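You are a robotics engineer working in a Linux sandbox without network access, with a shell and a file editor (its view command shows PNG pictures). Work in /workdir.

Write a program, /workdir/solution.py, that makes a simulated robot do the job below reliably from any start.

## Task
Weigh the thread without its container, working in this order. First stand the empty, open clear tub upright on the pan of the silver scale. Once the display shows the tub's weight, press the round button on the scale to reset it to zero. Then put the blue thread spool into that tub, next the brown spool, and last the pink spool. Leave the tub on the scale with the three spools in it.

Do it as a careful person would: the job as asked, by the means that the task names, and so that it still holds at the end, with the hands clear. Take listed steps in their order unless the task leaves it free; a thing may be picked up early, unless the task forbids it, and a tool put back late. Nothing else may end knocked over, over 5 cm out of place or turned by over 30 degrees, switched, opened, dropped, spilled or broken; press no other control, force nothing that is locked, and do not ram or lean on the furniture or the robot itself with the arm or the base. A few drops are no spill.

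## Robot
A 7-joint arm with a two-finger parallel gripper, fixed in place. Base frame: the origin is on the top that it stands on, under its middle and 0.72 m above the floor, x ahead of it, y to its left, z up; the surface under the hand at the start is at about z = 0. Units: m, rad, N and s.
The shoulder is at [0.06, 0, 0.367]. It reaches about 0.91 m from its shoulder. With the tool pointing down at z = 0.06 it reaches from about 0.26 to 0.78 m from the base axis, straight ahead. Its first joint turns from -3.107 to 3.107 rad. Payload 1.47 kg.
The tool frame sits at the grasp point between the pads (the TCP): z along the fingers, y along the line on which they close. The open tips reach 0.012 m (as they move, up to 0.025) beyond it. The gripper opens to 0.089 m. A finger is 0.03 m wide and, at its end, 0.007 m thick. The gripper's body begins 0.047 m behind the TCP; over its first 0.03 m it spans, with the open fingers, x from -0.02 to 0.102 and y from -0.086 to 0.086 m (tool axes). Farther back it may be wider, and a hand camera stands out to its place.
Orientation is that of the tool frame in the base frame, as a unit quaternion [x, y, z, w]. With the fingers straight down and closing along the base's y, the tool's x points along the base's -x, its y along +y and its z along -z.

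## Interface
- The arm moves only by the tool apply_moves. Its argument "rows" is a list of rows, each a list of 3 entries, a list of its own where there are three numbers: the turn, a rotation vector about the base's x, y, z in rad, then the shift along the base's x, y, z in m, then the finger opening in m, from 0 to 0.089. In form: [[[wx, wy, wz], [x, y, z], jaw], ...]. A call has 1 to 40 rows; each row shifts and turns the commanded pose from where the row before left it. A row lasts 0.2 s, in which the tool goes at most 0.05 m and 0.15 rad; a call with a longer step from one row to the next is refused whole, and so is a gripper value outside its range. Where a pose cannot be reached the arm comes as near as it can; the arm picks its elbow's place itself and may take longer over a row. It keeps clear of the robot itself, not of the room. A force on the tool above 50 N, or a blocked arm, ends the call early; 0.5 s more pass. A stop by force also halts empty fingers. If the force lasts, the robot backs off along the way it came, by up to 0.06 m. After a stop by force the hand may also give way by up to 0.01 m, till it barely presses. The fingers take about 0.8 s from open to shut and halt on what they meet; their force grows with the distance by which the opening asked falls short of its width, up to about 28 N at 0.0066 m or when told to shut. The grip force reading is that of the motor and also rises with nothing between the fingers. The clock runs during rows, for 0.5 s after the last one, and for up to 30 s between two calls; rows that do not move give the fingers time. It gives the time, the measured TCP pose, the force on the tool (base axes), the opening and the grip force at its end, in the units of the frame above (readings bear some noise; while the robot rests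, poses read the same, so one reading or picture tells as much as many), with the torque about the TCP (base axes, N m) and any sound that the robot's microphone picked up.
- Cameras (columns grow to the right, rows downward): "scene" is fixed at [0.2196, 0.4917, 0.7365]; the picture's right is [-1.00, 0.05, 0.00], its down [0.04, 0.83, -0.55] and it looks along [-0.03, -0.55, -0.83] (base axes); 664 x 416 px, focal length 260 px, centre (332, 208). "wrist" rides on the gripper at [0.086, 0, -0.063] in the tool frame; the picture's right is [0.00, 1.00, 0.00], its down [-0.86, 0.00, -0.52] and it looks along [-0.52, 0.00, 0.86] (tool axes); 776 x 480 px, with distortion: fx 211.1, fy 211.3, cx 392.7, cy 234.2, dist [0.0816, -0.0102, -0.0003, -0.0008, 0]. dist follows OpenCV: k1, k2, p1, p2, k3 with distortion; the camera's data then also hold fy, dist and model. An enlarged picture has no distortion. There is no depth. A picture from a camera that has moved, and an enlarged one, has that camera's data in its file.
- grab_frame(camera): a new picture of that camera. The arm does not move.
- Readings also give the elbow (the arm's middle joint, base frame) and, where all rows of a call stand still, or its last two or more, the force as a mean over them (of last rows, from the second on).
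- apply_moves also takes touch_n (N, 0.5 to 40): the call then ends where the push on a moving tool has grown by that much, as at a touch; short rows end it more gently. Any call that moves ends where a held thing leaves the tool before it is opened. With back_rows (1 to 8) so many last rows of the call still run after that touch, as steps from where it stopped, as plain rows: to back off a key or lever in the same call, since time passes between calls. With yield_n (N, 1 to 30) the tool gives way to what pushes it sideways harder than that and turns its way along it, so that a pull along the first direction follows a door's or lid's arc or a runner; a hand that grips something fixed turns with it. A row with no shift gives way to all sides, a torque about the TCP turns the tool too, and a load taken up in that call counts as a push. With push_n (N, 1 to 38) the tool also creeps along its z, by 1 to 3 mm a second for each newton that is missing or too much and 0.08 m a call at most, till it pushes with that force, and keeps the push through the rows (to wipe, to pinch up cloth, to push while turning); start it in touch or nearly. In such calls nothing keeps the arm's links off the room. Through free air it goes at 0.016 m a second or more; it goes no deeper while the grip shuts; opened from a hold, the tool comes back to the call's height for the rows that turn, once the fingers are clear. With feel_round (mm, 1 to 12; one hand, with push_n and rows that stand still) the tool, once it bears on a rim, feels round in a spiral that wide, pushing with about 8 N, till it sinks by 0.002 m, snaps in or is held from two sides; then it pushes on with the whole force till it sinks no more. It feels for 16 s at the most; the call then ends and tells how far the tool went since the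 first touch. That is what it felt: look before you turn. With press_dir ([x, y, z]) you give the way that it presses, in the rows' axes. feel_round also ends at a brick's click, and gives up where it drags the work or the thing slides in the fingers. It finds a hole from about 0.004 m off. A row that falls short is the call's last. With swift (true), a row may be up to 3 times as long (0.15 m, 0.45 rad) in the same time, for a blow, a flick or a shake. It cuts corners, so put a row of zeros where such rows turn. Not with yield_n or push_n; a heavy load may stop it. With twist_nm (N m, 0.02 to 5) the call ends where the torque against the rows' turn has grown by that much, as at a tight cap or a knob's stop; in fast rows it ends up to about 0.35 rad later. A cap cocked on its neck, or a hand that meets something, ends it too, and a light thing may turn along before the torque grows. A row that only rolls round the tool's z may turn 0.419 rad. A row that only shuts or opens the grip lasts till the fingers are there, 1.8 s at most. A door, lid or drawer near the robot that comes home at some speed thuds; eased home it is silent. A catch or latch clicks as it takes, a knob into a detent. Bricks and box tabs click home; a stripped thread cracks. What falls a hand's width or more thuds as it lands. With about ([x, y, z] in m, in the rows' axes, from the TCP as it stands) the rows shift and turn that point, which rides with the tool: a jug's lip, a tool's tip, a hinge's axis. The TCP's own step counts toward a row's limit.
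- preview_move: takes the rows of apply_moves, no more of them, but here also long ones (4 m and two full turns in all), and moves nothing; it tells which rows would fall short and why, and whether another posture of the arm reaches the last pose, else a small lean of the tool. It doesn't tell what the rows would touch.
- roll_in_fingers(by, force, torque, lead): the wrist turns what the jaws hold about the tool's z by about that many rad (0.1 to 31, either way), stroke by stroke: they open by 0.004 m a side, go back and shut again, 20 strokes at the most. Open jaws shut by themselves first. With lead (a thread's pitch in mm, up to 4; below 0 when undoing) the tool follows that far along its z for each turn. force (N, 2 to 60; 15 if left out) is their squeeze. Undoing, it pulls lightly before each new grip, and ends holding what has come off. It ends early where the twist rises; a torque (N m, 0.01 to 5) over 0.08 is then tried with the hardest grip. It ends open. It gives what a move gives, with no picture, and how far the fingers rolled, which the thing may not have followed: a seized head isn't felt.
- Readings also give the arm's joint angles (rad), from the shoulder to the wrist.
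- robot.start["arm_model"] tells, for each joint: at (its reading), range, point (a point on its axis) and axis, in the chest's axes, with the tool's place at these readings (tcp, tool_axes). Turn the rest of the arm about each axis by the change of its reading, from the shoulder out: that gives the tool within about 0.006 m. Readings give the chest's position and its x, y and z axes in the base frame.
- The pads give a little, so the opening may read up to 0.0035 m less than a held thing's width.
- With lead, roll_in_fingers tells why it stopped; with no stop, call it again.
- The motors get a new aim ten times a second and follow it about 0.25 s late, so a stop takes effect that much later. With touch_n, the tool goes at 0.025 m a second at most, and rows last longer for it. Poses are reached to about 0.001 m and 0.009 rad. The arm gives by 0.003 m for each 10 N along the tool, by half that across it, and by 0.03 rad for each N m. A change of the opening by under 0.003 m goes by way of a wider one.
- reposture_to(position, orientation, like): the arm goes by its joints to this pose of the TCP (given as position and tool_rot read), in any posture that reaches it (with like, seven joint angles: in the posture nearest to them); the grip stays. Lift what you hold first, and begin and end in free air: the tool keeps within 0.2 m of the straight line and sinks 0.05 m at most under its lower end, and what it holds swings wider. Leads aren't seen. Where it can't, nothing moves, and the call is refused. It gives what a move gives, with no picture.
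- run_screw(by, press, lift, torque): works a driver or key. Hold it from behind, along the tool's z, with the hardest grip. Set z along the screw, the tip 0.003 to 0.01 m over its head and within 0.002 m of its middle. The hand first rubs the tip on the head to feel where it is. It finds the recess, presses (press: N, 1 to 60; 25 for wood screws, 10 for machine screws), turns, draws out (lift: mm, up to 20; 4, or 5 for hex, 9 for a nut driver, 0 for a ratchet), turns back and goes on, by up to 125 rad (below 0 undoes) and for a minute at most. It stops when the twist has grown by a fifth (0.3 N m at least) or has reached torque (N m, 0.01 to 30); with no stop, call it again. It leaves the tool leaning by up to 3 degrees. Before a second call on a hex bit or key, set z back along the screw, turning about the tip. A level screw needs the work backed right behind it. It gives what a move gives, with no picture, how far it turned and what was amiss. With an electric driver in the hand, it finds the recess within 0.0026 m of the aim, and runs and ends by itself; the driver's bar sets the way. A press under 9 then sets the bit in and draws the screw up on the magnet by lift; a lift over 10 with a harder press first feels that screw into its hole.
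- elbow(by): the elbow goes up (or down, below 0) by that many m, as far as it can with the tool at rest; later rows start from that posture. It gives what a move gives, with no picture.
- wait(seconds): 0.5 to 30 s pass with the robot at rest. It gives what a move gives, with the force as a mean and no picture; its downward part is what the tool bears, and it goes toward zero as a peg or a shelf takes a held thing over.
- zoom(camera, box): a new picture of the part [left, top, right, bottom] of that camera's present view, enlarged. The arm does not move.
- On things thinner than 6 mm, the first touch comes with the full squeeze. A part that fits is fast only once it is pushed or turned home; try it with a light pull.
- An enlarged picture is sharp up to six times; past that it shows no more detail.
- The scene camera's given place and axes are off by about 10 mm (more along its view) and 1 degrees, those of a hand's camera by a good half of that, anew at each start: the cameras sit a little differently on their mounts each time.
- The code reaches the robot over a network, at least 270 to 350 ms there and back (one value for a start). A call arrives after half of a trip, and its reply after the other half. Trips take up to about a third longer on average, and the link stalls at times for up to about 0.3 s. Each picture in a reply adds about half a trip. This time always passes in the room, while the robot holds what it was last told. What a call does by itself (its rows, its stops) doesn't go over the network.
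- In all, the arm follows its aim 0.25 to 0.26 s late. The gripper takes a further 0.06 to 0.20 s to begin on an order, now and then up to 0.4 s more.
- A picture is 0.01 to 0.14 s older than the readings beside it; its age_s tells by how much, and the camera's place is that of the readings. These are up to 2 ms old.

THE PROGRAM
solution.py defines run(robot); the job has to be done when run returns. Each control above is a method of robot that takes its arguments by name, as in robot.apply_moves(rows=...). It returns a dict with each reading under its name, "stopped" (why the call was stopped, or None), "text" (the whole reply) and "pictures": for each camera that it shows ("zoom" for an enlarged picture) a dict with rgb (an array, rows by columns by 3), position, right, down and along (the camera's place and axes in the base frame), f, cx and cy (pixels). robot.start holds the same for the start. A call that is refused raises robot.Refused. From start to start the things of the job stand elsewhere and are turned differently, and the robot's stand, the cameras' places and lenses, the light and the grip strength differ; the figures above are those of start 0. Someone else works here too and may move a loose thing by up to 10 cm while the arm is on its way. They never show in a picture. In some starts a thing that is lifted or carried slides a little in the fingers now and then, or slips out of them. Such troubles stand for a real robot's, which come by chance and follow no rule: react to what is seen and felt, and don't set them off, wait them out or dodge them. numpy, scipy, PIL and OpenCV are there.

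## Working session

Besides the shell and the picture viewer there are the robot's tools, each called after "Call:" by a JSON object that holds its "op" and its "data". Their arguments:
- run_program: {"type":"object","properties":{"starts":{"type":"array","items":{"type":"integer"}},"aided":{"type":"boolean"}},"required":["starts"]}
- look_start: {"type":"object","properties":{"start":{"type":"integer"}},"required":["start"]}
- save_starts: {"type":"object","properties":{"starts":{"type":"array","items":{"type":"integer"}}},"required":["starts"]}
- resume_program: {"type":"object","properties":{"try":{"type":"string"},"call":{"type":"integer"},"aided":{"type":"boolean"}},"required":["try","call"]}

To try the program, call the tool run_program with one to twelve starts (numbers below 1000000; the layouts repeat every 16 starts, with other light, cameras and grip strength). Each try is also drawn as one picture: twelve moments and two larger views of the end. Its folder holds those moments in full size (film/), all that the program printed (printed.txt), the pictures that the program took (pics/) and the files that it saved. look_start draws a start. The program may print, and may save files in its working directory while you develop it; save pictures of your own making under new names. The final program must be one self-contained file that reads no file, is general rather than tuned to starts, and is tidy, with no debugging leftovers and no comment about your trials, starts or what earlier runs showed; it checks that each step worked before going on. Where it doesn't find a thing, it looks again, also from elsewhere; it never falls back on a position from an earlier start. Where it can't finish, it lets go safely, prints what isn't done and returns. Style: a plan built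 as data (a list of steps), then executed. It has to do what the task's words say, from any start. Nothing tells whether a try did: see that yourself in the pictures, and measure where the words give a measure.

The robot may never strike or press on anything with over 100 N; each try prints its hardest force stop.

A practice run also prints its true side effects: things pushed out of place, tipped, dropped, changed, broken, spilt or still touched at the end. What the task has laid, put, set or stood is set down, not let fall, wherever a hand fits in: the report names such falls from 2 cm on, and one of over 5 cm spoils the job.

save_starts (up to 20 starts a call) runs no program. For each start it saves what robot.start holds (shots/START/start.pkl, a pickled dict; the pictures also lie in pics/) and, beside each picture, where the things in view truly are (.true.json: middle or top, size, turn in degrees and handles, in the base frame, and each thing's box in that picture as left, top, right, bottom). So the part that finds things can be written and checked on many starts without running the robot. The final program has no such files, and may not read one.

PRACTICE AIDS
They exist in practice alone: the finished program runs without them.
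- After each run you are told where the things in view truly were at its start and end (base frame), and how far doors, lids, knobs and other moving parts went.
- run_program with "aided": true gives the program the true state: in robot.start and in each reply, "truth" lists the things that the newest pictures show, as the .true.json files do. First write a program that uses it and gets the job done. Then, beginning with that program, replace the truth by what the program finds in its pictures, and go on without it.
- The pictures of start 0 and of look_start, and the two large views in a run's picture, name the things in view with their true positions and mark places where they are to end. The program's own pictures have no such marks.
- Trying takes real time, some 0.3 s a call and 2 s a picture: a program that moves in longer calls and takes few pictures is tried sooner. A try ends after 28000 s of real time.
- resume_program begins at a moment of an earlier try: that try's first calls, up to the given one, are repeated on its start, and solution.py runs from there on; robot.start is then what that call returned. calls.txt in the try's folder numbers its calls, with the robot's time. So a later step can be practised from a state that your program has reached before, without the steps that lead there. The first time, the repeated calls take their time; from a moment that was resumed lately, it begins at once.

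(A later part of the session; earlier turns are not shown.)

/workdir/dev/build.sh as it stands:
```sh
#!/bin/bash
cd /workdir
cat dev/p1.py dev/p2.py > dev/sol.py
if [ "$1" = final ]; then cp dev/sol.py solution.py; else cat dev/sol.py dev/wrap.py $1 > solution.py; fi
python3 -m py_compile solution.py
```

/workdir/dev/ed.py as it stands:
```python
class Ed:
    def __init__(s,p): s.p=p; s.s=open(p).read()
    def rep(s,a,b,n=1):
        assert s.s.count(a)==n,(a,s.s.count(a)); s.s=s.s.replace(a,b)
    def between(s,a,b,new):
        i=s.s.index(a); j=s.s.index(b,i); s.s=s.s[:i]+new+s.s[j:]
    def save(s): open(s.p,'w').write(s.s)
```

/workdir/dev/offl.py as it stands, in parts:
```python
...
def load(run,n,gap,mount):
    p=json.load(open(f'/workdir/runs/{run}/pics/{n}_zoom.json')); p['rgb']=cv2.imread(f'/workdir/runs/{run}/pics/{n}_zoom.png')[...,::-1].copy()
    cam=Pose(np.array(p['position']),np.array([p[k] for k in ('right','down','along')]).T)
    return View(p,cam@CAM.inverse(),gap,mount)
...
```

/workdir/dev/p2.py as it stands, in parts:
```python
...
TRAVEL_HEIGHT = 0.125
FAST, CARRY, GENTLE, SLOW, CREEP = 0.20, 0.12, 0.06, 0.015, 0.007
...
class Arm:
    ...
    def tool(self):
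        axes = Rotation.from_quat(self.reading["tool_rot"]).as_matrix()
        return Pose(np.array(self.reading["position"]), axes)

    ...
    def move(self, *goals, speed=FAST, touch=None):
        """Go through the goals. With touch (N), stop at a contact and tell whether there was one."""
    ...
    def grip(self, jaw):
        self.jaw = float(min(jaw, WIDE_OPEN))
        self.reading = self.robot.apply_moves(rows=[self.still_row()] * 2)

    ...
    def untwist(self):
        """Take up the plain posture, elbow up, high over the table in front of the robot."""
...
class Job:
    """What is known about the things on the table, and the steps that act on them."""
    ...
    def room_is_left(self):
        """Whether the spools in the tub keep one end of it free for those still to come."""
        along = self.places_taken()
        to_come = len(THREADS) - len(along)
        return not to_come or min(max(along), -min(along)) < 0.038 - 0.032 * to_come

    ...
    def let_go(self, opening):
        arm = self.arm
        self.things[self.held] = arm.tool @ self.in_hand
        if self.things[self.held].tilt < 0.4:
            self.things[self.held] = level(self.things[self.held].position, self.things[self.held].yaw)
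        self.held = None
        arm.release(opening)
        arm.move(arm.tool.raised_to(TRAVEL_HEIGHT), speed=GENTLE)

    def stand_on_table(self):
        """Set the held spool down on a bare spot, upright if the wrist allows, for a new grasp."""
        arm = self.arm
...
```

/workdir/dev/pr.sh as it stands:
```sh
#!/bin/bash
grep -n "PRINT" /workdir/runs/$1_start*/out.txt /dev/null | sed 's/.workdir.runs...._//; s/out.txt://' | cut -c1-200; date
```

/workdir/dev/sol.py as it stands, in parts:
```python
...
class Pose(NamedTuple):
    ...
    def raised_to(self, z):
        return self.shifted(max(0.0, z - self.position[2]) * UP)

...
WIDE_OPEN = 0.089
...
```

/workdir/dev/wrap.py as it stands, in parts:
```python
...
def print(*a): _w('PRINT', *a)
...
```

```bash
cd /workdir && grep -v "fit_level\|fit_spool\|find_button" runs/026_start49/out.txt | sed -n 18,90p | cut -c1-210
```

```text
 # recognise_tub ((V11, V12), [ 0.1763 -0.0871  0.    ], 0.150) -> <[ 0.1761 -0.0878  0.    ] y137 t0> ERR [-0.9  0.2  0. ] tilt 0 1.3s
 # inspect (tub, [ 0.1763 -0.0871  0.    ]) -> {'tub'}  1.4s
preview would fall short: row 4 (row 4: the arm would meet the robot's body; short by 0.036 m and 0.105 rad; no clear posture reaches the last pose from here; it does with the tool turned by [-0.384, 0.349, 0
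preview would fall short: row 3, 4, 5 (row 3: the arm would meet the robot's body; short by 0.02 m and 0.052 rad; no clear posture reaches the last pose from here; it does with the tool turned by [-0.017, 0.5
preview would fall short: row 6, 7, 8, 9 (row 6: the arm would meet the robot's body; short by 0.006 m and 0.0 rad; no clear posture reaches the last pose from here; it does with the tool turned by [0.0, 0.26
preview would fall short: row 4, 5 (row 4: the arm would meet the robot's body; short by 0.011 m and 0.035 rad; no clear posture reaches the last pose from here; it does with the tool turned by [-0.192, 0.175
preview would fall short: row 19, 20, 21, 22, 23, 24, 27, 28 (row 19: the arm would meet the robot's body; short by 0.006 m and 0.122 rad; no clear posture reaches the last pose from here; it does with the to
preview would fall short: row 3, 4, 5 (row 3: joint 4 at its end (1 is at the shoulder); short by 0.034 m and 0.105 rad; no clear posture reaches the last pose from here)
preview would fall short: row 4, 5, 6 (row 4: the arm would meet the robot's body; short by 0.02 m and 0.052 rad; no clear posture reaches the last pose from here)
preview would fall short: row 4, 5 (row 4: the arm would meet the robot's body; short by 0.034 m and 0.105 rad; no clear posture reaches the last pose from here; it does with the tool turned by [0.0, 0.262, -
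preview would fall short: row 22, 23, 24, 25, 26, 27, 28 (row 22: the arm would meet the robot's body; short by 0.006 m and 0.105 rad; no clear posture reaches the last pose from here; it does with the tool t
preview would fall short: row 6, 7, 8, 9 (row 6: the arm would meet the robot's body; short by 0.012 m and 0.0 rad; another posture of the arm reaches the last pose)
 ! tub_grasp there is no free pose for the hand within reach
apply 178.7 16  [0.4733, 0.2816, 0.3208] [34. 26.  0.] 0.0887 0.0 [ 0.2 -0.2  0.4  2.4  0.1  0.4 -0.1]  
apply 182.3 10  [0.6372, 0.0572, 0.3202] [ 6. 32.  0.] 0.0887 0.0 [-0.   0.1  0.1  2.2 -0.   0.3  0. ]  
apply 185.9 11  [0.4916, -0.2082, 0.3198] [-26.  20.   0.] 0.0887 0.2 [-0.3 -0.2 -0.1  2.4 -0.   0.6  0. ]  
apply 189.0 8  [0.3118, -0.2582, 0.3201] [-46.   9.   0.] 0.0887 0.0 [-0.6 -0.5 -0.2  2.6 -0.1  0.9  0.1]  
apply 192.4 9  [0.429, -0.0191, 0.3198] [-3.  9. -0.] 0.0887 0.0 [-0.2 -0.4  0.1  2.5  0.   0.9 -0. ]  
preview would fall short: row 10, 11, 12, 13, 14, 15 (row 10: joint 4 at its end (1 is at the shoulder); short by 0.008 m and 0.017 rad; another posture of the arm reaches the last pose)
preview every row is in reach
apply 196.6 2  [0.429, -0.0195, 0.3197] [-3.  9. -0.] 0.0 22.2 [-0.2 -0.4  0.1  2.5  0.1  0.9 -0. ]  
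apply 200.3 14  [0.1887, -0.0975, 0.0791] [-37.  -9.   0.] 0.0 22.7 [ 0.  -0.2 -1.   3.1 -0.7  0.3  0.4]  
 # follow (tub) -> [-0.0003 -0.0019  0.    ] ERR [-1.2 -1.7 -0. ] tilt 0 0.1s
apply 206.0 16 2.5 [0.1888, -0.0968, 0.0381] [-37.  -9.  -0.] 0.0 22.7 [ 0.9 -0.6 -2.1  3.  -1.6  0.6  1. ]  
apply 214.8 39 4.0 [0.2776, -0.1641, 0.0377] [-37.  -9.   0.] 0.0 22.6 [ 1.1 -0.8 -2.1  2.7 -1.3  0.7  0.9]  
apply 217.1 7  [0.2683, -0.1567, 0.0379] [-37.  -9.   0.] 0.0 22.9 [ 1.1 -0.8 -2.1  2.7 -1.4  0.7  0.9]  
apply 220.1 10  [0.2678, -0.1562, 0.1252] [-37.  -9.   0.] 0.0 22.8 [ 0.7 -0.7 -1.5  2.8 -1.   0.9  0.7]  
apply 222.2 2  [0.2678, -0.1564, 0.125] [-37.  -9.   0.] 0.0887 0.1 [ 0.7 -0.7 -1.5  2.8 -1.   0.9  0.7]  
apply 224.1 5  [0.2251, -0.2263, 0.1342] [-54.  -0.   0.] 0.0887 0.1 [ 0.3 -0.7 -1.4  2.8 -1.1  0.8  0.8]  
apply 227.0 7  [0.3216, -0.1005, 0.1355] [-21.  -0.  -0.] 0.0887 0.1 [ 0.8 -0.7 -1.4  2.8 -1.1  0.8  0.7]  
 # recognise_tub ((V19, V20), [ 0.2555 -0.15    0.    ], 0.150) -> <[ 0.2437 -0.1469  0.    ] y134 t0> ERR [-1.3  0.1 -0. ] tilt 0 1.4s
 # inspect (tub, [ 0.2555 -0.15    0.    ]) -> {'tub'}  1.5s
preview every row is in reach
 # tub_grasp () -> <[ 0.2437 -0.1469  0.032 ] y-46 t0>  0.0s
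apply 232.2 9  [0.2438, -0.146, 0.0652] [-46.  -0.  -0.] 0.0887 0.0 [ 0.8 -0.6 -1.9  2.9 -1.5  0.5  1.1]  
 # follow (tub) -> [-0.0005  0.      0.    ] ERR [-1.8  0.2 -0. ] tilt 0 0.1s
apply 234.4 3  [0.2433, -0.147, 0.0652] [-46.  -0.  -0.] 0.0887 0.2 [ 0.8 -0.6 -1.9  2.9 -1.5  0.5  1.1]  
apply 238.2 14 2.5 [0.2437, -0.1477, 0.032] [-46.   0.   0.] 0.0887 0.1 [ 1.  -0.7 -2.1  2.8 -1.7  0.6  1.3]  
 # follow (tub) -> [ 0.0006 -0.0007  0.    ] ERR [-1.1 -0.5 -0. ] tilt 0 0.1s
apply 241.0 6  [0.2436, -0.1482, 0.0341] [-46.   0.   0.] 0.0762 7.7 [ 1.  -0.7 -2.1  2.8 -1.7  0.6  1.3]  
apply 243.4 5  [0.2428, -0.1474, 0.0971] [-46.   0.   0.] 0.0762 6.4 [ 0.5 -0.5 -1.5  3.  -1.2  0.5  0.9]  
apply 251.0 33  [0.3334, 0.316, 0.0722] [49.  0.  0.] 0.0757 6.3 [ 2.8 -0.9 -2.   2.3 -1.3  0.8  0.8]  
apply 253.5 8 2.0 [0.3347, 0.3168, 0.0564] [50.  0.  0.] 0.0757 6.2 [ 2.8 -0.9 -2.1  2.3 -1.3  0.8  0.9]  
apply 255.4 23 2.0 [0.3346, 0.3168, 0.0528] [50.  0.  0.] 0.0757 6.3 [ 2.8 -0.9 -2.1  2.3 -1.3  0.8  0.9] stopped in row 5: the force on the tool changed by 
 # touch_down (<[0.3338 0.3162 0.0521] y49 t0>) -> 0.001  0.0s
apply 256.9 2  [0.3346, 0.3167, 0.0528] [50.  0.  0.] 0.0886 0.0 [ 2.8 -0.9 -2.1  2.3 -1.3  0.8  0.9]  
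apply 259.6 9  [0.3341, 0.3154, 0.1253] [50.  0.  0.] 0.0886 0.1 [ 2.7 -0.8 -1.8  2.4 -1.1  0.9  0.8]  
apply 261.5 5  [0.376, 0.2442, 0.1353] [38.  0. -0.] 0.0886 0.0 [ 2.4 -0.8 -1.8  2.4 -1.1  0.9  0.8]  
apply 264.5 7  [0.2558, 0.3476, 0.1344] [61. -0. -0.] 0.0886 0.1 [ 2.8 -0.8 -1.8  2.4 -1.1  0.9  0.8]  
 # recognise_tub ((V23, V24), [0.3339 0.317  0.0187], 0.150) -> <[0.3374 0.3148 0.018 ] y49 t0> ERR [-0.6  0.8 -0. ] tilt 0 1.3s
 # inspect (tub, [0.3339 0.317  0.0187]) -> {'tub'}  1.4s
 # attempt ((stand the tub on the pan, <function Job.stand_tub at 0x7fae67348f40>, (), 12, False)) -> True  11.3s
apply 268.5 5  [0.2558, 0.3482, 0.2501] [61. -0. -0.] 0.0886 0.0 [ 2.6 -0.8 -1.3  2.4 -0.8  1.2  0.7]  
preview every row is in reach
apply 272.3 12  [0.5183, 0.1415, 0.3394] [61.  0.  0.] 0.0886 0.0 [ 2.1 -0.9 -1.4  1.9 -0.9  1.5 -0.1]  
repos 275.5 0  [0.5184, 0.1419, 0.34] [17. -0.  0.] 0.0886 0.1 [ 0.4  0.  -0.1  2.   0.   1.1 -0. ]  
apply 278.2 9  [0.4124, 0.2552, 0.125] [36.  0.  0.] 0.0886 0.1 [ 0.5  0.3  0.1  2.4 -0.1  0.5  0.1]  
wait 280.4 0  [0.4126, 0.255, 0.1252] [36.  0.  0.] 0.0886 0.1 [ 0.5  0.3  0.1  2.4 -0.1  0.5  0. ]  
apply 281.9 3  [0.4126, 0.255, 0.1252] [36.  0.  0.] 0.0886 0.0 [ 0.5  0.3  0.1  2.4 -0.1  0.5  0. ]  
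 # shows_zero ((arr(69, 181), arr(69, 181), arr(69, 181))) -> False  0.0s
 # attempt ((wait for the tub's weight, <function Job.await_weight at 0x7fae67348fe0>, (), 3, True)) -> True  0.2s
apply 284.7 2  [0.4119, 0.2552, 0.1249] [36. -0. -0.] 0.0 22.4 [ 0.5  0.3  0.1  2.4 -0.1  0.5  0.1]  
apply 287.2 7  [0.4467, 0.2864, 0.0526] [36.  0. -0.] 0.0 22.7 [ 0.5  0.6  0.1  2.2 -0.1  0.4  0.1]  
apply 290.4 13 5.0 [0.4465, 0.2881, 0.0435] [36.  0. -0.] 0.0 22.2 [ 0.5  0.6  0.1  2.2 -0.1  0.4  0.1] stopped in row 12: the force on the tool changed b [('heard', 'click')]
apply 292.3 5  [0.446, 0.2881, 0.125] [36. -0. -0.] 0.0 22.6 [ 0.5  0.4  0.1  2.2 -0.1  0.6  0.1]  
apply 294.6 2  [0.4462, 0.2881, 0.1248] [36. -0. -0.] 0.0887 0.1 [ 0.5  0.4  0.1  2.2 -0.1  0.6  0.1]  
apply 296.3 4  [0.412, 0.2564, 0.1252] [36.  0.  0.] 0.0887 0.0 [ 0.5  0.3  0.2  2.4 -0.1  0.5  0. ]  
 # shows_zero ((arr(69, 181), arr(69, 181))) -> True  0.0s
 # attempt ((reset the scale to zero, <function Job.tare at 0x7fae67349080>, (), 4, True)) -> True  0.1s
apply 299.5 8  [0.5379, 0.0868, 0.1338] [10.  1. -0.] 0.0887 0.1 [ 0.2  0.4 -0.   2.2  0.   0.6 -0. ]  
apply 302.4 7  [0.4733, 0.2596, 0.1347] [32.  1. -0.] 0.0887 0.1 [ 0.4  0.4  0.1  2.2 -0.1  0.6  0.1]  
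 # recognise_spool (blue, (V28, V29), [0.5324 0.1839 0.0215]) -> <[0.5324 0.1837 0.0212] y0 t0> ERR [-0.6 -0.3 -0.8] tilt 0 0.6s
 # inspect (blue, [0.5324 0.1839 0.0215]) -> {'blue'}  0.6s
```

```bash
cd /workdir && PYTHONPATH=dev python3 - <<'E'
from ed import Ed
e=Ed('dev/p2.py')
e.rep('''        arm.move(arm.tool.raised_to(TRAVEL_HEIGHT), speed=GENTLE)
        arm.grip(WIDE_OPEN)
''','''        arm.move(arm.tool.raised_to(TRAVEL_HEIGHT), speed=GENTLE)
        arm.grip(WIDE_OPEN)
        arm.untwist()
''',1)
e.save()
E
cat > dev/x_tight.py <<'E'

_choose = Job.choose_places; _done = set()
def _bad(self):
    entry, down, end = _choose(self)
    mode = int(abs(self.arm.robot.start['position'][0]) * 1e4) % 3
    if self.held in _done: return entry, down, end
    _done.add(self.held)
    if self.held == 'blue': print('mode', mode)
    s = np.sign(down[0] - end[0]) or np.sign(down[0])
    if mode == 0 and self.held == 'brown': end = np.r_[s * 0.0052, end[1:]]
    if mode == 1 and self.held == 'brown': end = np.r_[s * 0.012, end[1:]]
    if mode == 2 and self.held == 'blue': end = np.r_[-s * 0.02, end[1:]]
    if mode in (1, 2) and self.held == 'pink': entry = down = np.r_[s * 0.0355, down[1:]]
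    return entry, down, end
Job.choose_places = _bad
E
bash dev/build.sh dev/x_tight.py; python3 - <<'E'
import pickle,glob
for f in sorted(glob.glob('/workdir/shots/*/start.pkl'),key=lambda f:int(f.split('/')[-2])):
    s=pickle.load(open(f,'rb')); print(f.split('/')[-2],int(abs(s['position'][0])*1e4)%3,end='; ')
E
```

```text
0 2; 1 2; 2 2; 3 1; 4 0; 5 1; 6 0; 7 2; 8 1; 9 0; 10 0; 11 2; 12 0; 13 0; 14 2; 15 0; 16 0; 17 0; 18 2; 19 0; 
```

Call:
{"op": "run_program", "data": {"starts": [4,5,7,9], "aided": true}}

```text
start 4: the program ran to its end; ended at 293 s after 148 calls; force stops 0; side effects: none; picture: runs/027_start4/film.png
truly, at the start (base frame, m): sorting tub middle [0.47, -0.203, 0.02], turned 116.0 degrees; scale pan top [0.333, 0.245, 0.018], turned 48.0 degrees; scale tare button middle [0.447, 0.217, 0.019], slid to -0.0 (shut 0.0, open 0.002); thread spool middle [0.615, 0.191, 0.022], turned -171.0 degrees; thread spool middle [0.661, 0.281, 0.022], turned -152.0 degrees; thread spool middle [0.416, -0.091, 0.022], turned 34.0 degrees; scale middle [0.347, 0.233, 0.009], turned 48.0 degrees; top second notions cabinet drawer middle [0.129, 0.524, 0.248], slid to 0.0 (shut 0.0, open 0.125); top left notions cabinet drawer middle [0.06, 0.456, 0.248], slid to 0.0 (shut 0.0, open 0.125); top third notions cabinet drawer middle [0.197, 0.593, 0.248], slid to 0.0 (shut 0.0, open 0.125); second second notions cabinet drawer middle [0.129, 0.524, 0.175], slid to 0.0 (shut 0.0, open 0.125); shirt button tub lid middle [0.255, 0.085, 0.039], turned 53.0 degrees; yellow lid middle [0.495, 0.424, 0.004], turned 49.0 degrees; 18 mm spare button middle [0.287, 0.612, 0.159], turned 133.0 degrees; second left notions cabinet drawer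 middle [0.06, 0.456, 0.175], slid to 0.0 (shut 0.0, open 0.125); 15 mm spare button middle [0.218, 0.547, 0.086], turned 115.0 degrees
truly, at the end (base frame, m): sorting tub middle [0.33, 0.249, 0.038], turned 133.0 degrees; scale pan top [0.333, 0.245, 0.018], turned 48.0 degrees; scale tare button middle [0.447, 0.217, 0.019], slid to -0.0 (shut 0.0, open 0.002); thread spool middle [0.306, 0.23, 0.042], turned -147.0 degrees; thread spool middle [0.331, 0.251, 0.042], turned -134.0 degrees; thread spool middle [0.351, 0.273, 0.043], turned 89.0 degrees; scale middle [0.347, 0.233, 0.009], turned 48.0 degrees; shirt button tub lid middle [0.255, 0.085, 0.039], turned 53.0 degrees; 11 mm shirt button middle [0.276, 0.083, 0.004], turned 94.0 degrees; shirt button tub middle [0.255, 0.085, 0.02], turned 53.0 degrees; 11 mm shirt button middle [0.263, 0.095, 0.004], turned 94.0 degrees; 11 mm shirt button middle [0.253, 0.107, 0.004], turned 135.0 degrees; 11 mm shirt button middle [0.265, 0.073, 0.004], turned 127.0 degrees; 11 mm shirt button middle [0.256, 0.084, 0.004], turned 111.0 degrees; 11 mm shirt button middle [0.242, 0.097, 0.004], turned 103.0 degrees; 11 mm shirt button middle [0.258, 0.062, 0.004], turned 49.0 degrees
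truly, parts that move: scale tare button slides from 0 (shut) to 2 (open) mm: -0 at the start, -0 to 1.4 on the way, -0 at the end; top second notions cabinet drawer slides from 0 (shut) to 125 (open) mm: 0 at the start, 0 to 0 on the way, 0 at the end; top left notions cabinet drawer slides from 0 (shut) to 125 (open) mm: 0 at the start, 0 to 0 on the way, 0 at the end; top third notions cabinet drawer slides from 0 (shut) to 125 (open) mm: 0 at the start, 0 to 0 on the way, 0 at the end; second second notions cabinet drawer slides from 0 (shut) to 125 (open) mm: 0 at the start, 0 to 0 on the way, 0 at the end; second left notions cabinet drawer slides from 0 (shut) to 125 (open) mm: 0 at the start, 0 to 0 on the way, 0 at the end

start 5: the program ran to its end; ended at 333 s after 167 calls; force stops 0; side effects: none; picture: runs/027_start5/film.png
truly, at the start (base frame, m): sorting tub middle [0.424, -0.18, 0.02], turned 80.0 degrees; scale pan top [0.333, 0.245, 0.018], turned 48.0 degrees; scale tare button middle [0.447, 0.217, 0.019], slid to -0.0 (shut 0.0, open 0.002); thread spool middle [0.564, 0.281, 0.022], turned -74.0 degrees; thread spool middle [0.685, 0.315, 0.022], turned 180.0 degrees; thread spool middle [0.348, -0.048, 0.022], turned 177.0 degrees; scale middle [0.347, 0.233, 0.009], turned 48.0 degrees; yellow lid middle [0.495, 0.424, 0.004], turned 49.0 degrees; shirt button tub lid middle [0.255, 0.085, 0.039], turned 53.0 degrees; shirt button tub middle [0.255, 0.085, 0.02], turned 53.0 degrees; top second notions cabinet drawer middle [0.129, 0.524, 0.248], slid to 0.0 (shut 0.0, open 0.125)
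truly, at the end (base frame, m): sorting tub middle [0.333, 0.249, 0.038], turned 132.0 degrees; scale pan top [0.333, 0.245, 0.018], turned 48.0 degrees; scale tare button middle [0.447, 0.217, 0.019], slid to -0.0 (shut 0.0, open 0.002); thread spool middle [0.31, 0.227, 0.042], turned -61.0 degrees; thread spool middle [0.332, 0.244, 0.042], turned -166.0 degrees; thread spool middle [0.354, 0.266, 0.042], turned -131.0 degrees; scale middle [0.347, 0.233, 0.009], turned 48.0 degrees; shirt button tub lid middle [0.255, 0.085, 0.039], turned 53.0 degrees; 11 mm shirt button middle [0.276, 0.083, 0.004], turned 94.0 degrees; shirt button tub middle [0.255, 0.085, 0.02], turned 53.0 degrees; 11 mm shirt button middle [0.263, 0.095, 0.004], turned 94.0 degrees; 11 mm shirt button middle [0.253, 0.107, 0.004], turned 135.0 degrees; 11 mm shirt button middle [0.265, 0.073, 0.004], turned 127.0 degrees; 11 mm shirt button middle [0.256, 0.084, 0.004], turned 111.0 degrees; 11 mm shirt button middle [0.242, 0.097, 0.004], turned 103.0 degrees; 11 mm shirt button middle [0.258, 0.062, 0.004], turned 49.0 degrees
truly, parts that move: scale tare button slides from 0 (shut) to 2 (open) mm: -0 at the start, -0 to 1.5 on the way, -0 at the end; top second notions cabinet drawer slides from 0 (shut) to 125 (open) mm: 0 at the start, 0 to 0 on the way, 0 at the end; top third notions cabinet drawer slides from 0 (shut) to 125 (open) mm: 0 at the start, 0 to 0 on the way, 0 at the end; top right notions cabinet drawer slides from 0 (shut) to 125 (open) mm: 0 at the start, 0 to 0 on the way, 0 at the end; second third notions cabinet drawer slides from 0 (shut) to 125 (open) mm: 0 at the start, 0 to 0 on the way, 0 at the end; second second notions cabinet drawer slides from 0 (shut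) to 125 (open) mm: 0 at the start, 0 to 0 on the way, 0 at the end; third right notions cabinet drawer slides from 0 (shut) to 125 (open) mm: 0 at the start, 0 to 0 on the way, 0 at the end

start 7: the program ran to its end; ended at 421 s after 211 calls; force stops 0; side effects: none; picture: runs/027_start7/film.png
truly, at the start (base frame, m): sorting tub middle [0.309, 0.084, 0.02], turned -55.0 degrees; scale pan top [0.709, 0.338, 0.018], turned 3.0 degrees; scale tare button middle [0.769, 0.237, 0.019], slid to -0.0 (shut 0.0, open 0.002); thread spool middle [0.82, 0.134, 0.022], turned -73.0 degrees; thread spool middle [0.896, 0.076, 0.022], turned -166.0 degrees; thread spool middle [0.634, 0.037, 0.022], turned 57.0 degrees
truly, at the end (base frame, m): sorting tub middle [0.705, 0.334, 0.038], turned -62.0 degrees; scale pan top [0.709, 0.338, 0.018], turned 3.0 degrees; scale tare button middle [0.769, 0.237, 0.019], slid to -0.0 (shut 0.0, open 0.002); thread spool middle [0.676, 0.322, 0.042], turned -54.0 degrees; thread spool middle [0.704, 0.335, 0.042], turned -144.0 degrees; thread spool middle [0.731, 0.347, 0.042], turned 81.0 degrees; scale middle [0.71, 0.32, 0.009], turned 3.0 degrees; shirt button tub lid middle [0.54, 0.28, 0.039], turned 8.0 degrees; 11 mm shirt button middle [0.554, 0.264, 0.004], turned 49.0 degrees; shirt button tub middle [0.54, 0.28, 0.02], turned 8.0 degrees; 11 mm shirt button middle [0.553, 0.281, 0.004], turned 49.0 degrees; 11 mm shirt button middle [0.554, 0.297, 0.004], turned 90.0 degrees; 11 mm shirt button middle [0.539, 0.264, 0.004], turned 82.0 degrees; 11 mm shirt button middle [0.541, 0.278, 0.004], turned 66.0 degrees; 11 mm shirt button middle [0.539, 0.298, 0.004], turned 58.0 degrees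; 11 mm shirt button middle [0.526, 0.262, 0.004], turned 4.0 degrees
truly, parts that move: scale tare button slides from 0 (shut) to 2 (open) mm: -0 at the start, -0 to 1.5 on the way, -0 at the end

start 9: the program ran to its end; ended at 328 s after 163 calls; force stops 0; side effects: none; picture: runs/027_start9/film.png
truly, at the start (base frame, m): sorting tub middle [0.491, -0.12, 0.02], turned -56.0 degrees; scale pan top [0.333, 0.316, 0.018], turned 48.0 degrees; scale tare button middle [0.447, 0.287, 0.019], slid to -0.0 (shut 0.0, open 0.002); thread spool middle [0.598, 0.293, 0.022], turned 168.0 degrees; thread spool middle [0.651, 0.418, 0.022], turned -59.0 degrees; thread spool middle [0.53, 0.165, 0.022], turned 2.0 degrees; shirt button tub lid middle [0.255, 0.156, 0.039], turned 53.0 degrees; 11 mm shirt button middle [0.276, 0.154, 0.004], turned 94.0 degrees; shirt button tub middle [0.255, 0.156, 0.02], turned 53.0 degrees; sorting tub lid middle [0.205, 0.042, 0.004], turned 129.0 degrees; scale middle [0.347, 0.304, 0.009], turned 48.0 degrees
truly, at the end (base frame, m): sorting tub middle [0.336, 0.313, 0.038], turned -42.0 degrees; scale pan top [0.333, 0.316, 0.018], turned 48.0 degrees; scale tare button middle [0.447, 0.287, 0.019], slid to -0.0 (shut 0.0, open 0.002); thread spool middle [0.317, 0.288, 0.042], turned -172.0 degrees; thread spool middle [0.34, 0.313, 0.042], turned -46.0 degrees; thread spool middle [0.358, 0.335, 0.042], turned 40.0 degrees; scale middle [0.347, 0.304, 0.009], turned 48.0 degrees; shirt button tub lid middle [0.255, 0.156, 0.039], turned 53.0 degrees; 11 mm shirt button middle [0.276, 0.154, 0.004], turned 94.0 degrees; shirt button tub middle [0.255, 0.156, 0.02], turned 53.0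 degrees; 11 mm shirt button middle [0.263, 0.166, 0.004], turned 94.0 degrees; 11 mm shirt button middle [0.253, 0.177, 0.004], turned 135.0 degrees; 11 mm shirt button middle [0.265, 0.144, 0.004], turned 127.0 degrees; 11 mm shirt button middle [0.256, 0.155, 0.004], turned 111.0 degrees; 11 mm shirt button middle [0.242, 0.167, 0.004], turned 103.0 degrees; 11 mm shirt button middle [0.258, 0.133, 0.004], turned 49.0 degrees
truly, parts that move: scale tare button slides from 0 (shut) to 2 (open) mm: -0 at the start, -0 to 1.5 on the way, -0 at the end; third right notions cabinet drawer slides from 0 (shut) to 125 (open) mm: 0 at the start, 0 to 0 on the way, 0 at the end; second right notions cabinet drawer slides from 0 (shut) to 125 (open) mm: 0 at the start, 0 to 0 on the way, 0 at the end
```

```bash
cd /workdir && bash dev/pr.sh 027; for s in 4 5 7 9; do echo == $s; grep "choose_places" runs/027_start$s/out.txt | cut -c1-150; n=$(grep -n choose_places runs/027_start$s/out.txt | tail -1 | cut -d: -f1); sed -n "$n,\$p" runs/027_start$s/out.txt | grep -v "fit_" | sed -n '2,9p' | cut -c1-170; grep recognise_spool runs/027_start$s/out.txt | tail -3 | cut -c1-170; done
```

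```text
start4/144:PRINT mode 0
start5/153:PRINT mode 1
start7/87:PRINT stand the tub on the pan: something is no longer where it was
start7/184:PRINT mode 2
start7/286:PRINT put the brown spool into the tub: it slipped out of the fingers
start9/72:PRINT stand the tub on the pan: it slipped out of the fingers
start9/174:PRINT mode 0
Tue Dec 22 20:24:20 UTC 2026
== 4
 # choose_places () -> ([0. 0. 0.], [0. 0. 0.], [-0.0315  0.      0.    ])  0.4s
 # choose_places () -> ([0.011 0.    0.   ], [0.006 0.    0.   ], [-0.001  0.     0.   ])  0.4s
 # choose_places () -> ([0.036 0.    0.   ], [0.03 0.   0.  ], [0.03 0.   0.  ])  0.3s
apply 256.8 14  [0.3525, 0.2745, 0.1109] [43. -0. -0.] 0.0271 22.2 [ 0.6  0.2  0.2  2.5 -0.1  0.4  0.1]  
apply 260.8 16 2.0 [0.3505, 0.2703, 0.0706] [43. -0.  1.] 0.0271 22.5 [ 0.6  0.4  0.1  2.5 -0.1  0.3  0.1] stopped in row 16: the force on the tool changed b 
 # measure_in_hand () -> None <[0.0007 0.001  0.0213] y-17 t0>ERR [ 0.4 -0.9  3.3] tilt 1 0.6s
apply 263.5 4  [0.3478, 0.2698, 0.0752] [43. -0. -0.] 0.0271 22.0 [ 0.6  0.3  0.1  2.5 -0.1  0.3  0.1]  
apply 265.1 5 3.0 [0.348, 0.2702, 0.0711] [43. -0. -0.] 0.0271 21.8 [ 0.6  0.4  0.1  2.5 -0.1  0.3  0.1] stopped in row 4: the force on the tool changed by 
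apply 266.5 4 2.0 [0.3479, 0.2706, 0.0706] [43. -0. -0.] 0.0271 22.7 [ 0.6  0.4  0.1  2.5 -0.1  0.3  0.1] stopped in row 3: the force on the tool changed by 
 # touch_down (<[0.3494 0.2709 0.0634] y43 t0>) -> 0.007  0.0s
apply 267.9 2  [0.3483, 0.27, 0.0704] [43. -0. -0.] 0.036 0.1 [ 0.6  0.4  0.1  2.5 -0.1  0.3  0.1]  
 # recognise_spool (blue, (V47, V48), [0.3305 0.2502 0.018 ]) -> <[0.3054 0.2301 0.041 ] y0 t0> ERR [-0.6  0.1 -1. ] tilt 0 0.4s
 # recognise_spool (brown, (V47, V48), [0.3305 0.2502 0.018 ]) -> <[0.3305 0.2517 0.041 ] y0 t0> ERR [-0.5  0.7 -1. ] tilt 0 0.1s
 # recognise_spool (pink, (V47, V48), [0.3305 0.2502 0.018 ]) -> <[0.3529 0.2758 0.0425] y0 t0> ERR [ 1.9  2.8 -0.5] tilt 10 0.1s
== 5
 # choose_places () -> ([0. 0. 0.], [0. 0. 0.], [-0.0315  0.      0.    ])  0.3s
 # choose_places () -> ([0.01 0.   0.  ], [0.004 0.    0.   ], [-0.002  0.     0.   ])  0.4s
 # choose_places () -> ([0.008 0.    0.   ], [0.002 0.    0.   ], [-0.0025  0.      0.    ])  0.3s
 # choose_places () -> ([0.031 0.    0.   ], [0.028 0.    0.   ], [0.028 0.    0.   ])  0.4s
apply 299.4 14  [0.3602, 0.2693, 0.1099] [42. -0. -0.] 0.0272 27.5 [ 0.4  0.2  0.3  2.5 -0.2  0.4  0.1]  
apply 303.5 16 2.0 [0.3562, 0.272, 0.0696] [42. -0. -0.] 0.0272 27.6 [ 0.5  0.4  0.2  2.5 -0.3  0.3  0.2]  
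apply 305.3 5 3.0 [0.3537, 0.2653, 0.0685] [42. -0.  0.] 0.0272 27.5 [ 0.5  0.4  0.2  2.5 -0.2  0.3  0.2]  
apply 307.5 23 2.0 [0.3542, 0.265, 0.063] [42. -0.  0.] 0.0272 27.6 [ 0.5  0.4  0.2  2.5 -0.3  0.3  0.2] stopped in row 7: the force on the tool changed by 
 # touch_down (<[0.3531 0.2658 0.0643] y42 t0>) -> -0.001  0.0s
apply 308.9 2  [0.3541, 0.2651, 0.0629] [42. -0.  0.] 0.036 0.0 [ 0.5  0.4  0.2  2.5 -0.3  0.3  0.2]  
apply 311.4 8  [0.3537, 0.2651, 0.1258] [42.  0.  0.] 0.036 0.1 [ 0.4  0.2  0.3  2.5 -0.1  0.5  0.1]  
apply 313.2 5  [0.3644, 0.1677, 0.1334] [29. -0. -0.] 0.036 0.1 [ 0.3  0.   0.2  2.7 -0.   0.4  0. ]  
 # recognise_spool (blue, (V52, V53), [0.3321 0.2484 0.018 ]) -> <[0.3089 0.2261 0.041 ] y0 t0> ERR [-1.1 -0.9 -1. ] tilt 0 0.4s
 # recognise_spool (brown, (V52, V53), [0.3321 0.2484 0.018 ]) -> <[0.3312 0.2434 0.0409] y0 t0> ERR [-0.8 -0.6 -1.1] tilt 0 0.1s
 # recognise_spool (pink, (V52, V53), [0.3321 0.2484 0.018 ]) -> <[0.3526 0.2648 0.041 ] y0 t0> ERR [-1.4 -1.2 -1. ] tilt 0 0.1s
== 7
 # choose_places () -> ([0. 0. 0.], [0. 0. 0.], [-0.0315  0.      0.    ])  0.4s
 # choose_places () -> ([0. 0. 0.], [0. 0. 0.], [-0.0315  0.      0.    ])  0.4s
 # choose_places () -> ([0.008 0.    0.   ], [0.002 0.    0.   ], [-0.002  0.     0.   ])  0.3s
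 # choose_places () -> ([0.032 0.    0.   ], [0.03 0.   0.  ], [0.03 0.   0.  ])  0.3s
apply 382.2 14  [0.7361, 0.3473, 0.1097] [28. 11.  0.] 0.0278 27.5 [ 0.4  1.3  0.1  0.7 -0.1  1.   0. ]  
apply 385.3 16 2.0 [0.7353, 0.3494, 0.0799] [28. 11.  0.] 0.0278 28.0 [ 0.4  1.3  0.1  0.7 -0.1  0.9  0. ] stopped in row 12: the force on the tool changed b 
 # measure_in_hand () -> None <[-0.0029  0.0008  0.0215] y3 t11>ERR [ 0.7 -0.8 -0.8] tilt 0 0.5s
apply 387.9 4  [0.7346, 0.3478, 0.0851] [28. 11. -0.] 0.0278 27.7 [ 0.4  1.3  0.1  0.7 -0.1  0.9  0. ]  
apply 390.2 8 2.0 [0.7317, 0.3473, 0.0685] [28. 11.  0.] 0.0278 27.5 [ 0.4  1.3  0.1  0.8 -0.1  0.9  0. ]  
apply 391.6 3 3.0 [0.7316, 0.3463, 0.0675] [28. 11.  0.] 0.0278 27.6 [ 0.4  1.3  0.1  0.8 -0.1  0.9  0. ]  
apply 393.9 23 2.0 [0.732, 0.3472, 0.0626] [28. 11. -0.] 0.0278 27.1 [ 0.4  1.3  0.1  0.7 -0.1  0.9  0. ] stopped in row 7: the force on the tool changed by 
 # touch_down (<[0.731  0.3465 0.0637] y28 t11>) -> -0.001  0.0s
 # recognise_spool (blue, (V67, V68), [0.7062 0.335  0.018 ]) -> <[0.6768 0.3212 0.0406] y0 t0> ERR [ 0.8 -0.8 -1.4] tilt 0 0.4s
 # recognise_spool (brown, (V67, V68), [0.7062 0.335  0.018 ]) -> <[0.7047 0.3344 0.0408] y0 t0> ERR [ 0.7 -0.6 -1.2] tilt 0 0.1s
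 # recognise_spool (pink, (V67, V68), [0.7062 0.335  0.018 ]) -> <[0.7319 0.3465 0.0409] y0 t0> ERR [ 0.9 -0.5 -1.1] tilt 0 0.1s
== 9
 # choose_places () -> ([0. 0. 0.], [0. 0. 0.], [-0.0315  0.      0.    ])  0.4s
 # choose_places () -> ([0.009 0.    0.   ], [0.004 0.    0.   ], [-0.0025  0.      0.    ])  0.3s
 # choose_places () -> ([0.035 0.    0.   ], [0.03 0.   0.  ], [0.03 0.   0.  ])  0.3s
apply 292.0 15  [0.3613, 0.3373, 0.1102] [49.  0. -0.] 0.0273 27.0 [ 0.7  0.4  0.2  2.3 -0.1  0.5  0.1]  
apply 296.1 16 2.0 [0.3578, 0.3349, 0.0698] [49.  0. -0.] 0.0273 27.5 [ 0.7  0.5  0.1  2.3 -0.2  0.4  0.1] stopped in row 16: the force on the tool changed b 
 # measure_in_hand () -> None <[-0.0022  0.0002  0.0248] y21 t0>ERR [-0.4 -0.9 -1. ] tilt 0 0.6s
apply 298.9 4  [0.3552, 0.3326, 0.0761] [49.  0. -0.] 0.0273 27.4 [ 0.7  0.4  0.1  2.3 -0.2  0.4  0.1]  
apply 300.8 5 3.0 [0.359, 0.3366, 0.07] [49.  0. -0.] 0.0273 27.8 [ 0.7  0.5  0.1  2.3 -0.2  0.4  0.1]  
apply 302.4 23 2.0 [0.3591, 0.3364, 0.0685] [49.  0. -0.] 0.0273 27.5 [ 0.7  0.5  0.1  2.3 -0.2  0.4  0.1] stopped in row 4: the force on the tool changed by 
 # touch_down (<[0.3579 0.3355 0.0668] y49 t0>) -> 0.002  0.0s
apply 303.9 2  [0.3588, 0.3362, 0.0684] [49. -0.  0.] 0.036 0.1 [ 0.7  0.5  0.1  2.3 -0.2  0.4  0.1]  
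 # recognise_spool (blue, (V51, V52), [0.3357 0.313  0.018 ]) -> <[0.3171 0.2867 0.0407] y0 t0> ERR [ 0.1 -1.3 -1.3] tilt 0 0.4s
 # recognise_spool (brown, (V51, V52), [0.3357 0.313  0.018 ]) -> <[0.3398 0.3116 0.0407] y0 t0> ERR [-0.2 -1.4 -1.3] tilt 0 0.1s
 # recognise_spool (pink, (V51, V52), [0.3357 0.313  0.018 ]) -> <[0.3582 0.3345 0.0408] y0 t0> ERR [ 0.2 -0.5 -1.2] tilt 0 0.1s
```

```bash
cd /workdir && sed -i 's/< 0.038 - 0.032 \* to_come/< 0.035 - 0.031 * to_come/' dev/p2.py && bash dev/build.sh final && awk 'length>110 {print FNR": "length}' solution.py; grep -c "" solution.py; grep -n "truth\|open(\|to_come" solution.py
```

```text
1619
1035:        to_come = len(THREADS) - len(along)
1036:        return not to_come or min(max(along), -min(along)) < 0.035 - 0.031 * to_come
```

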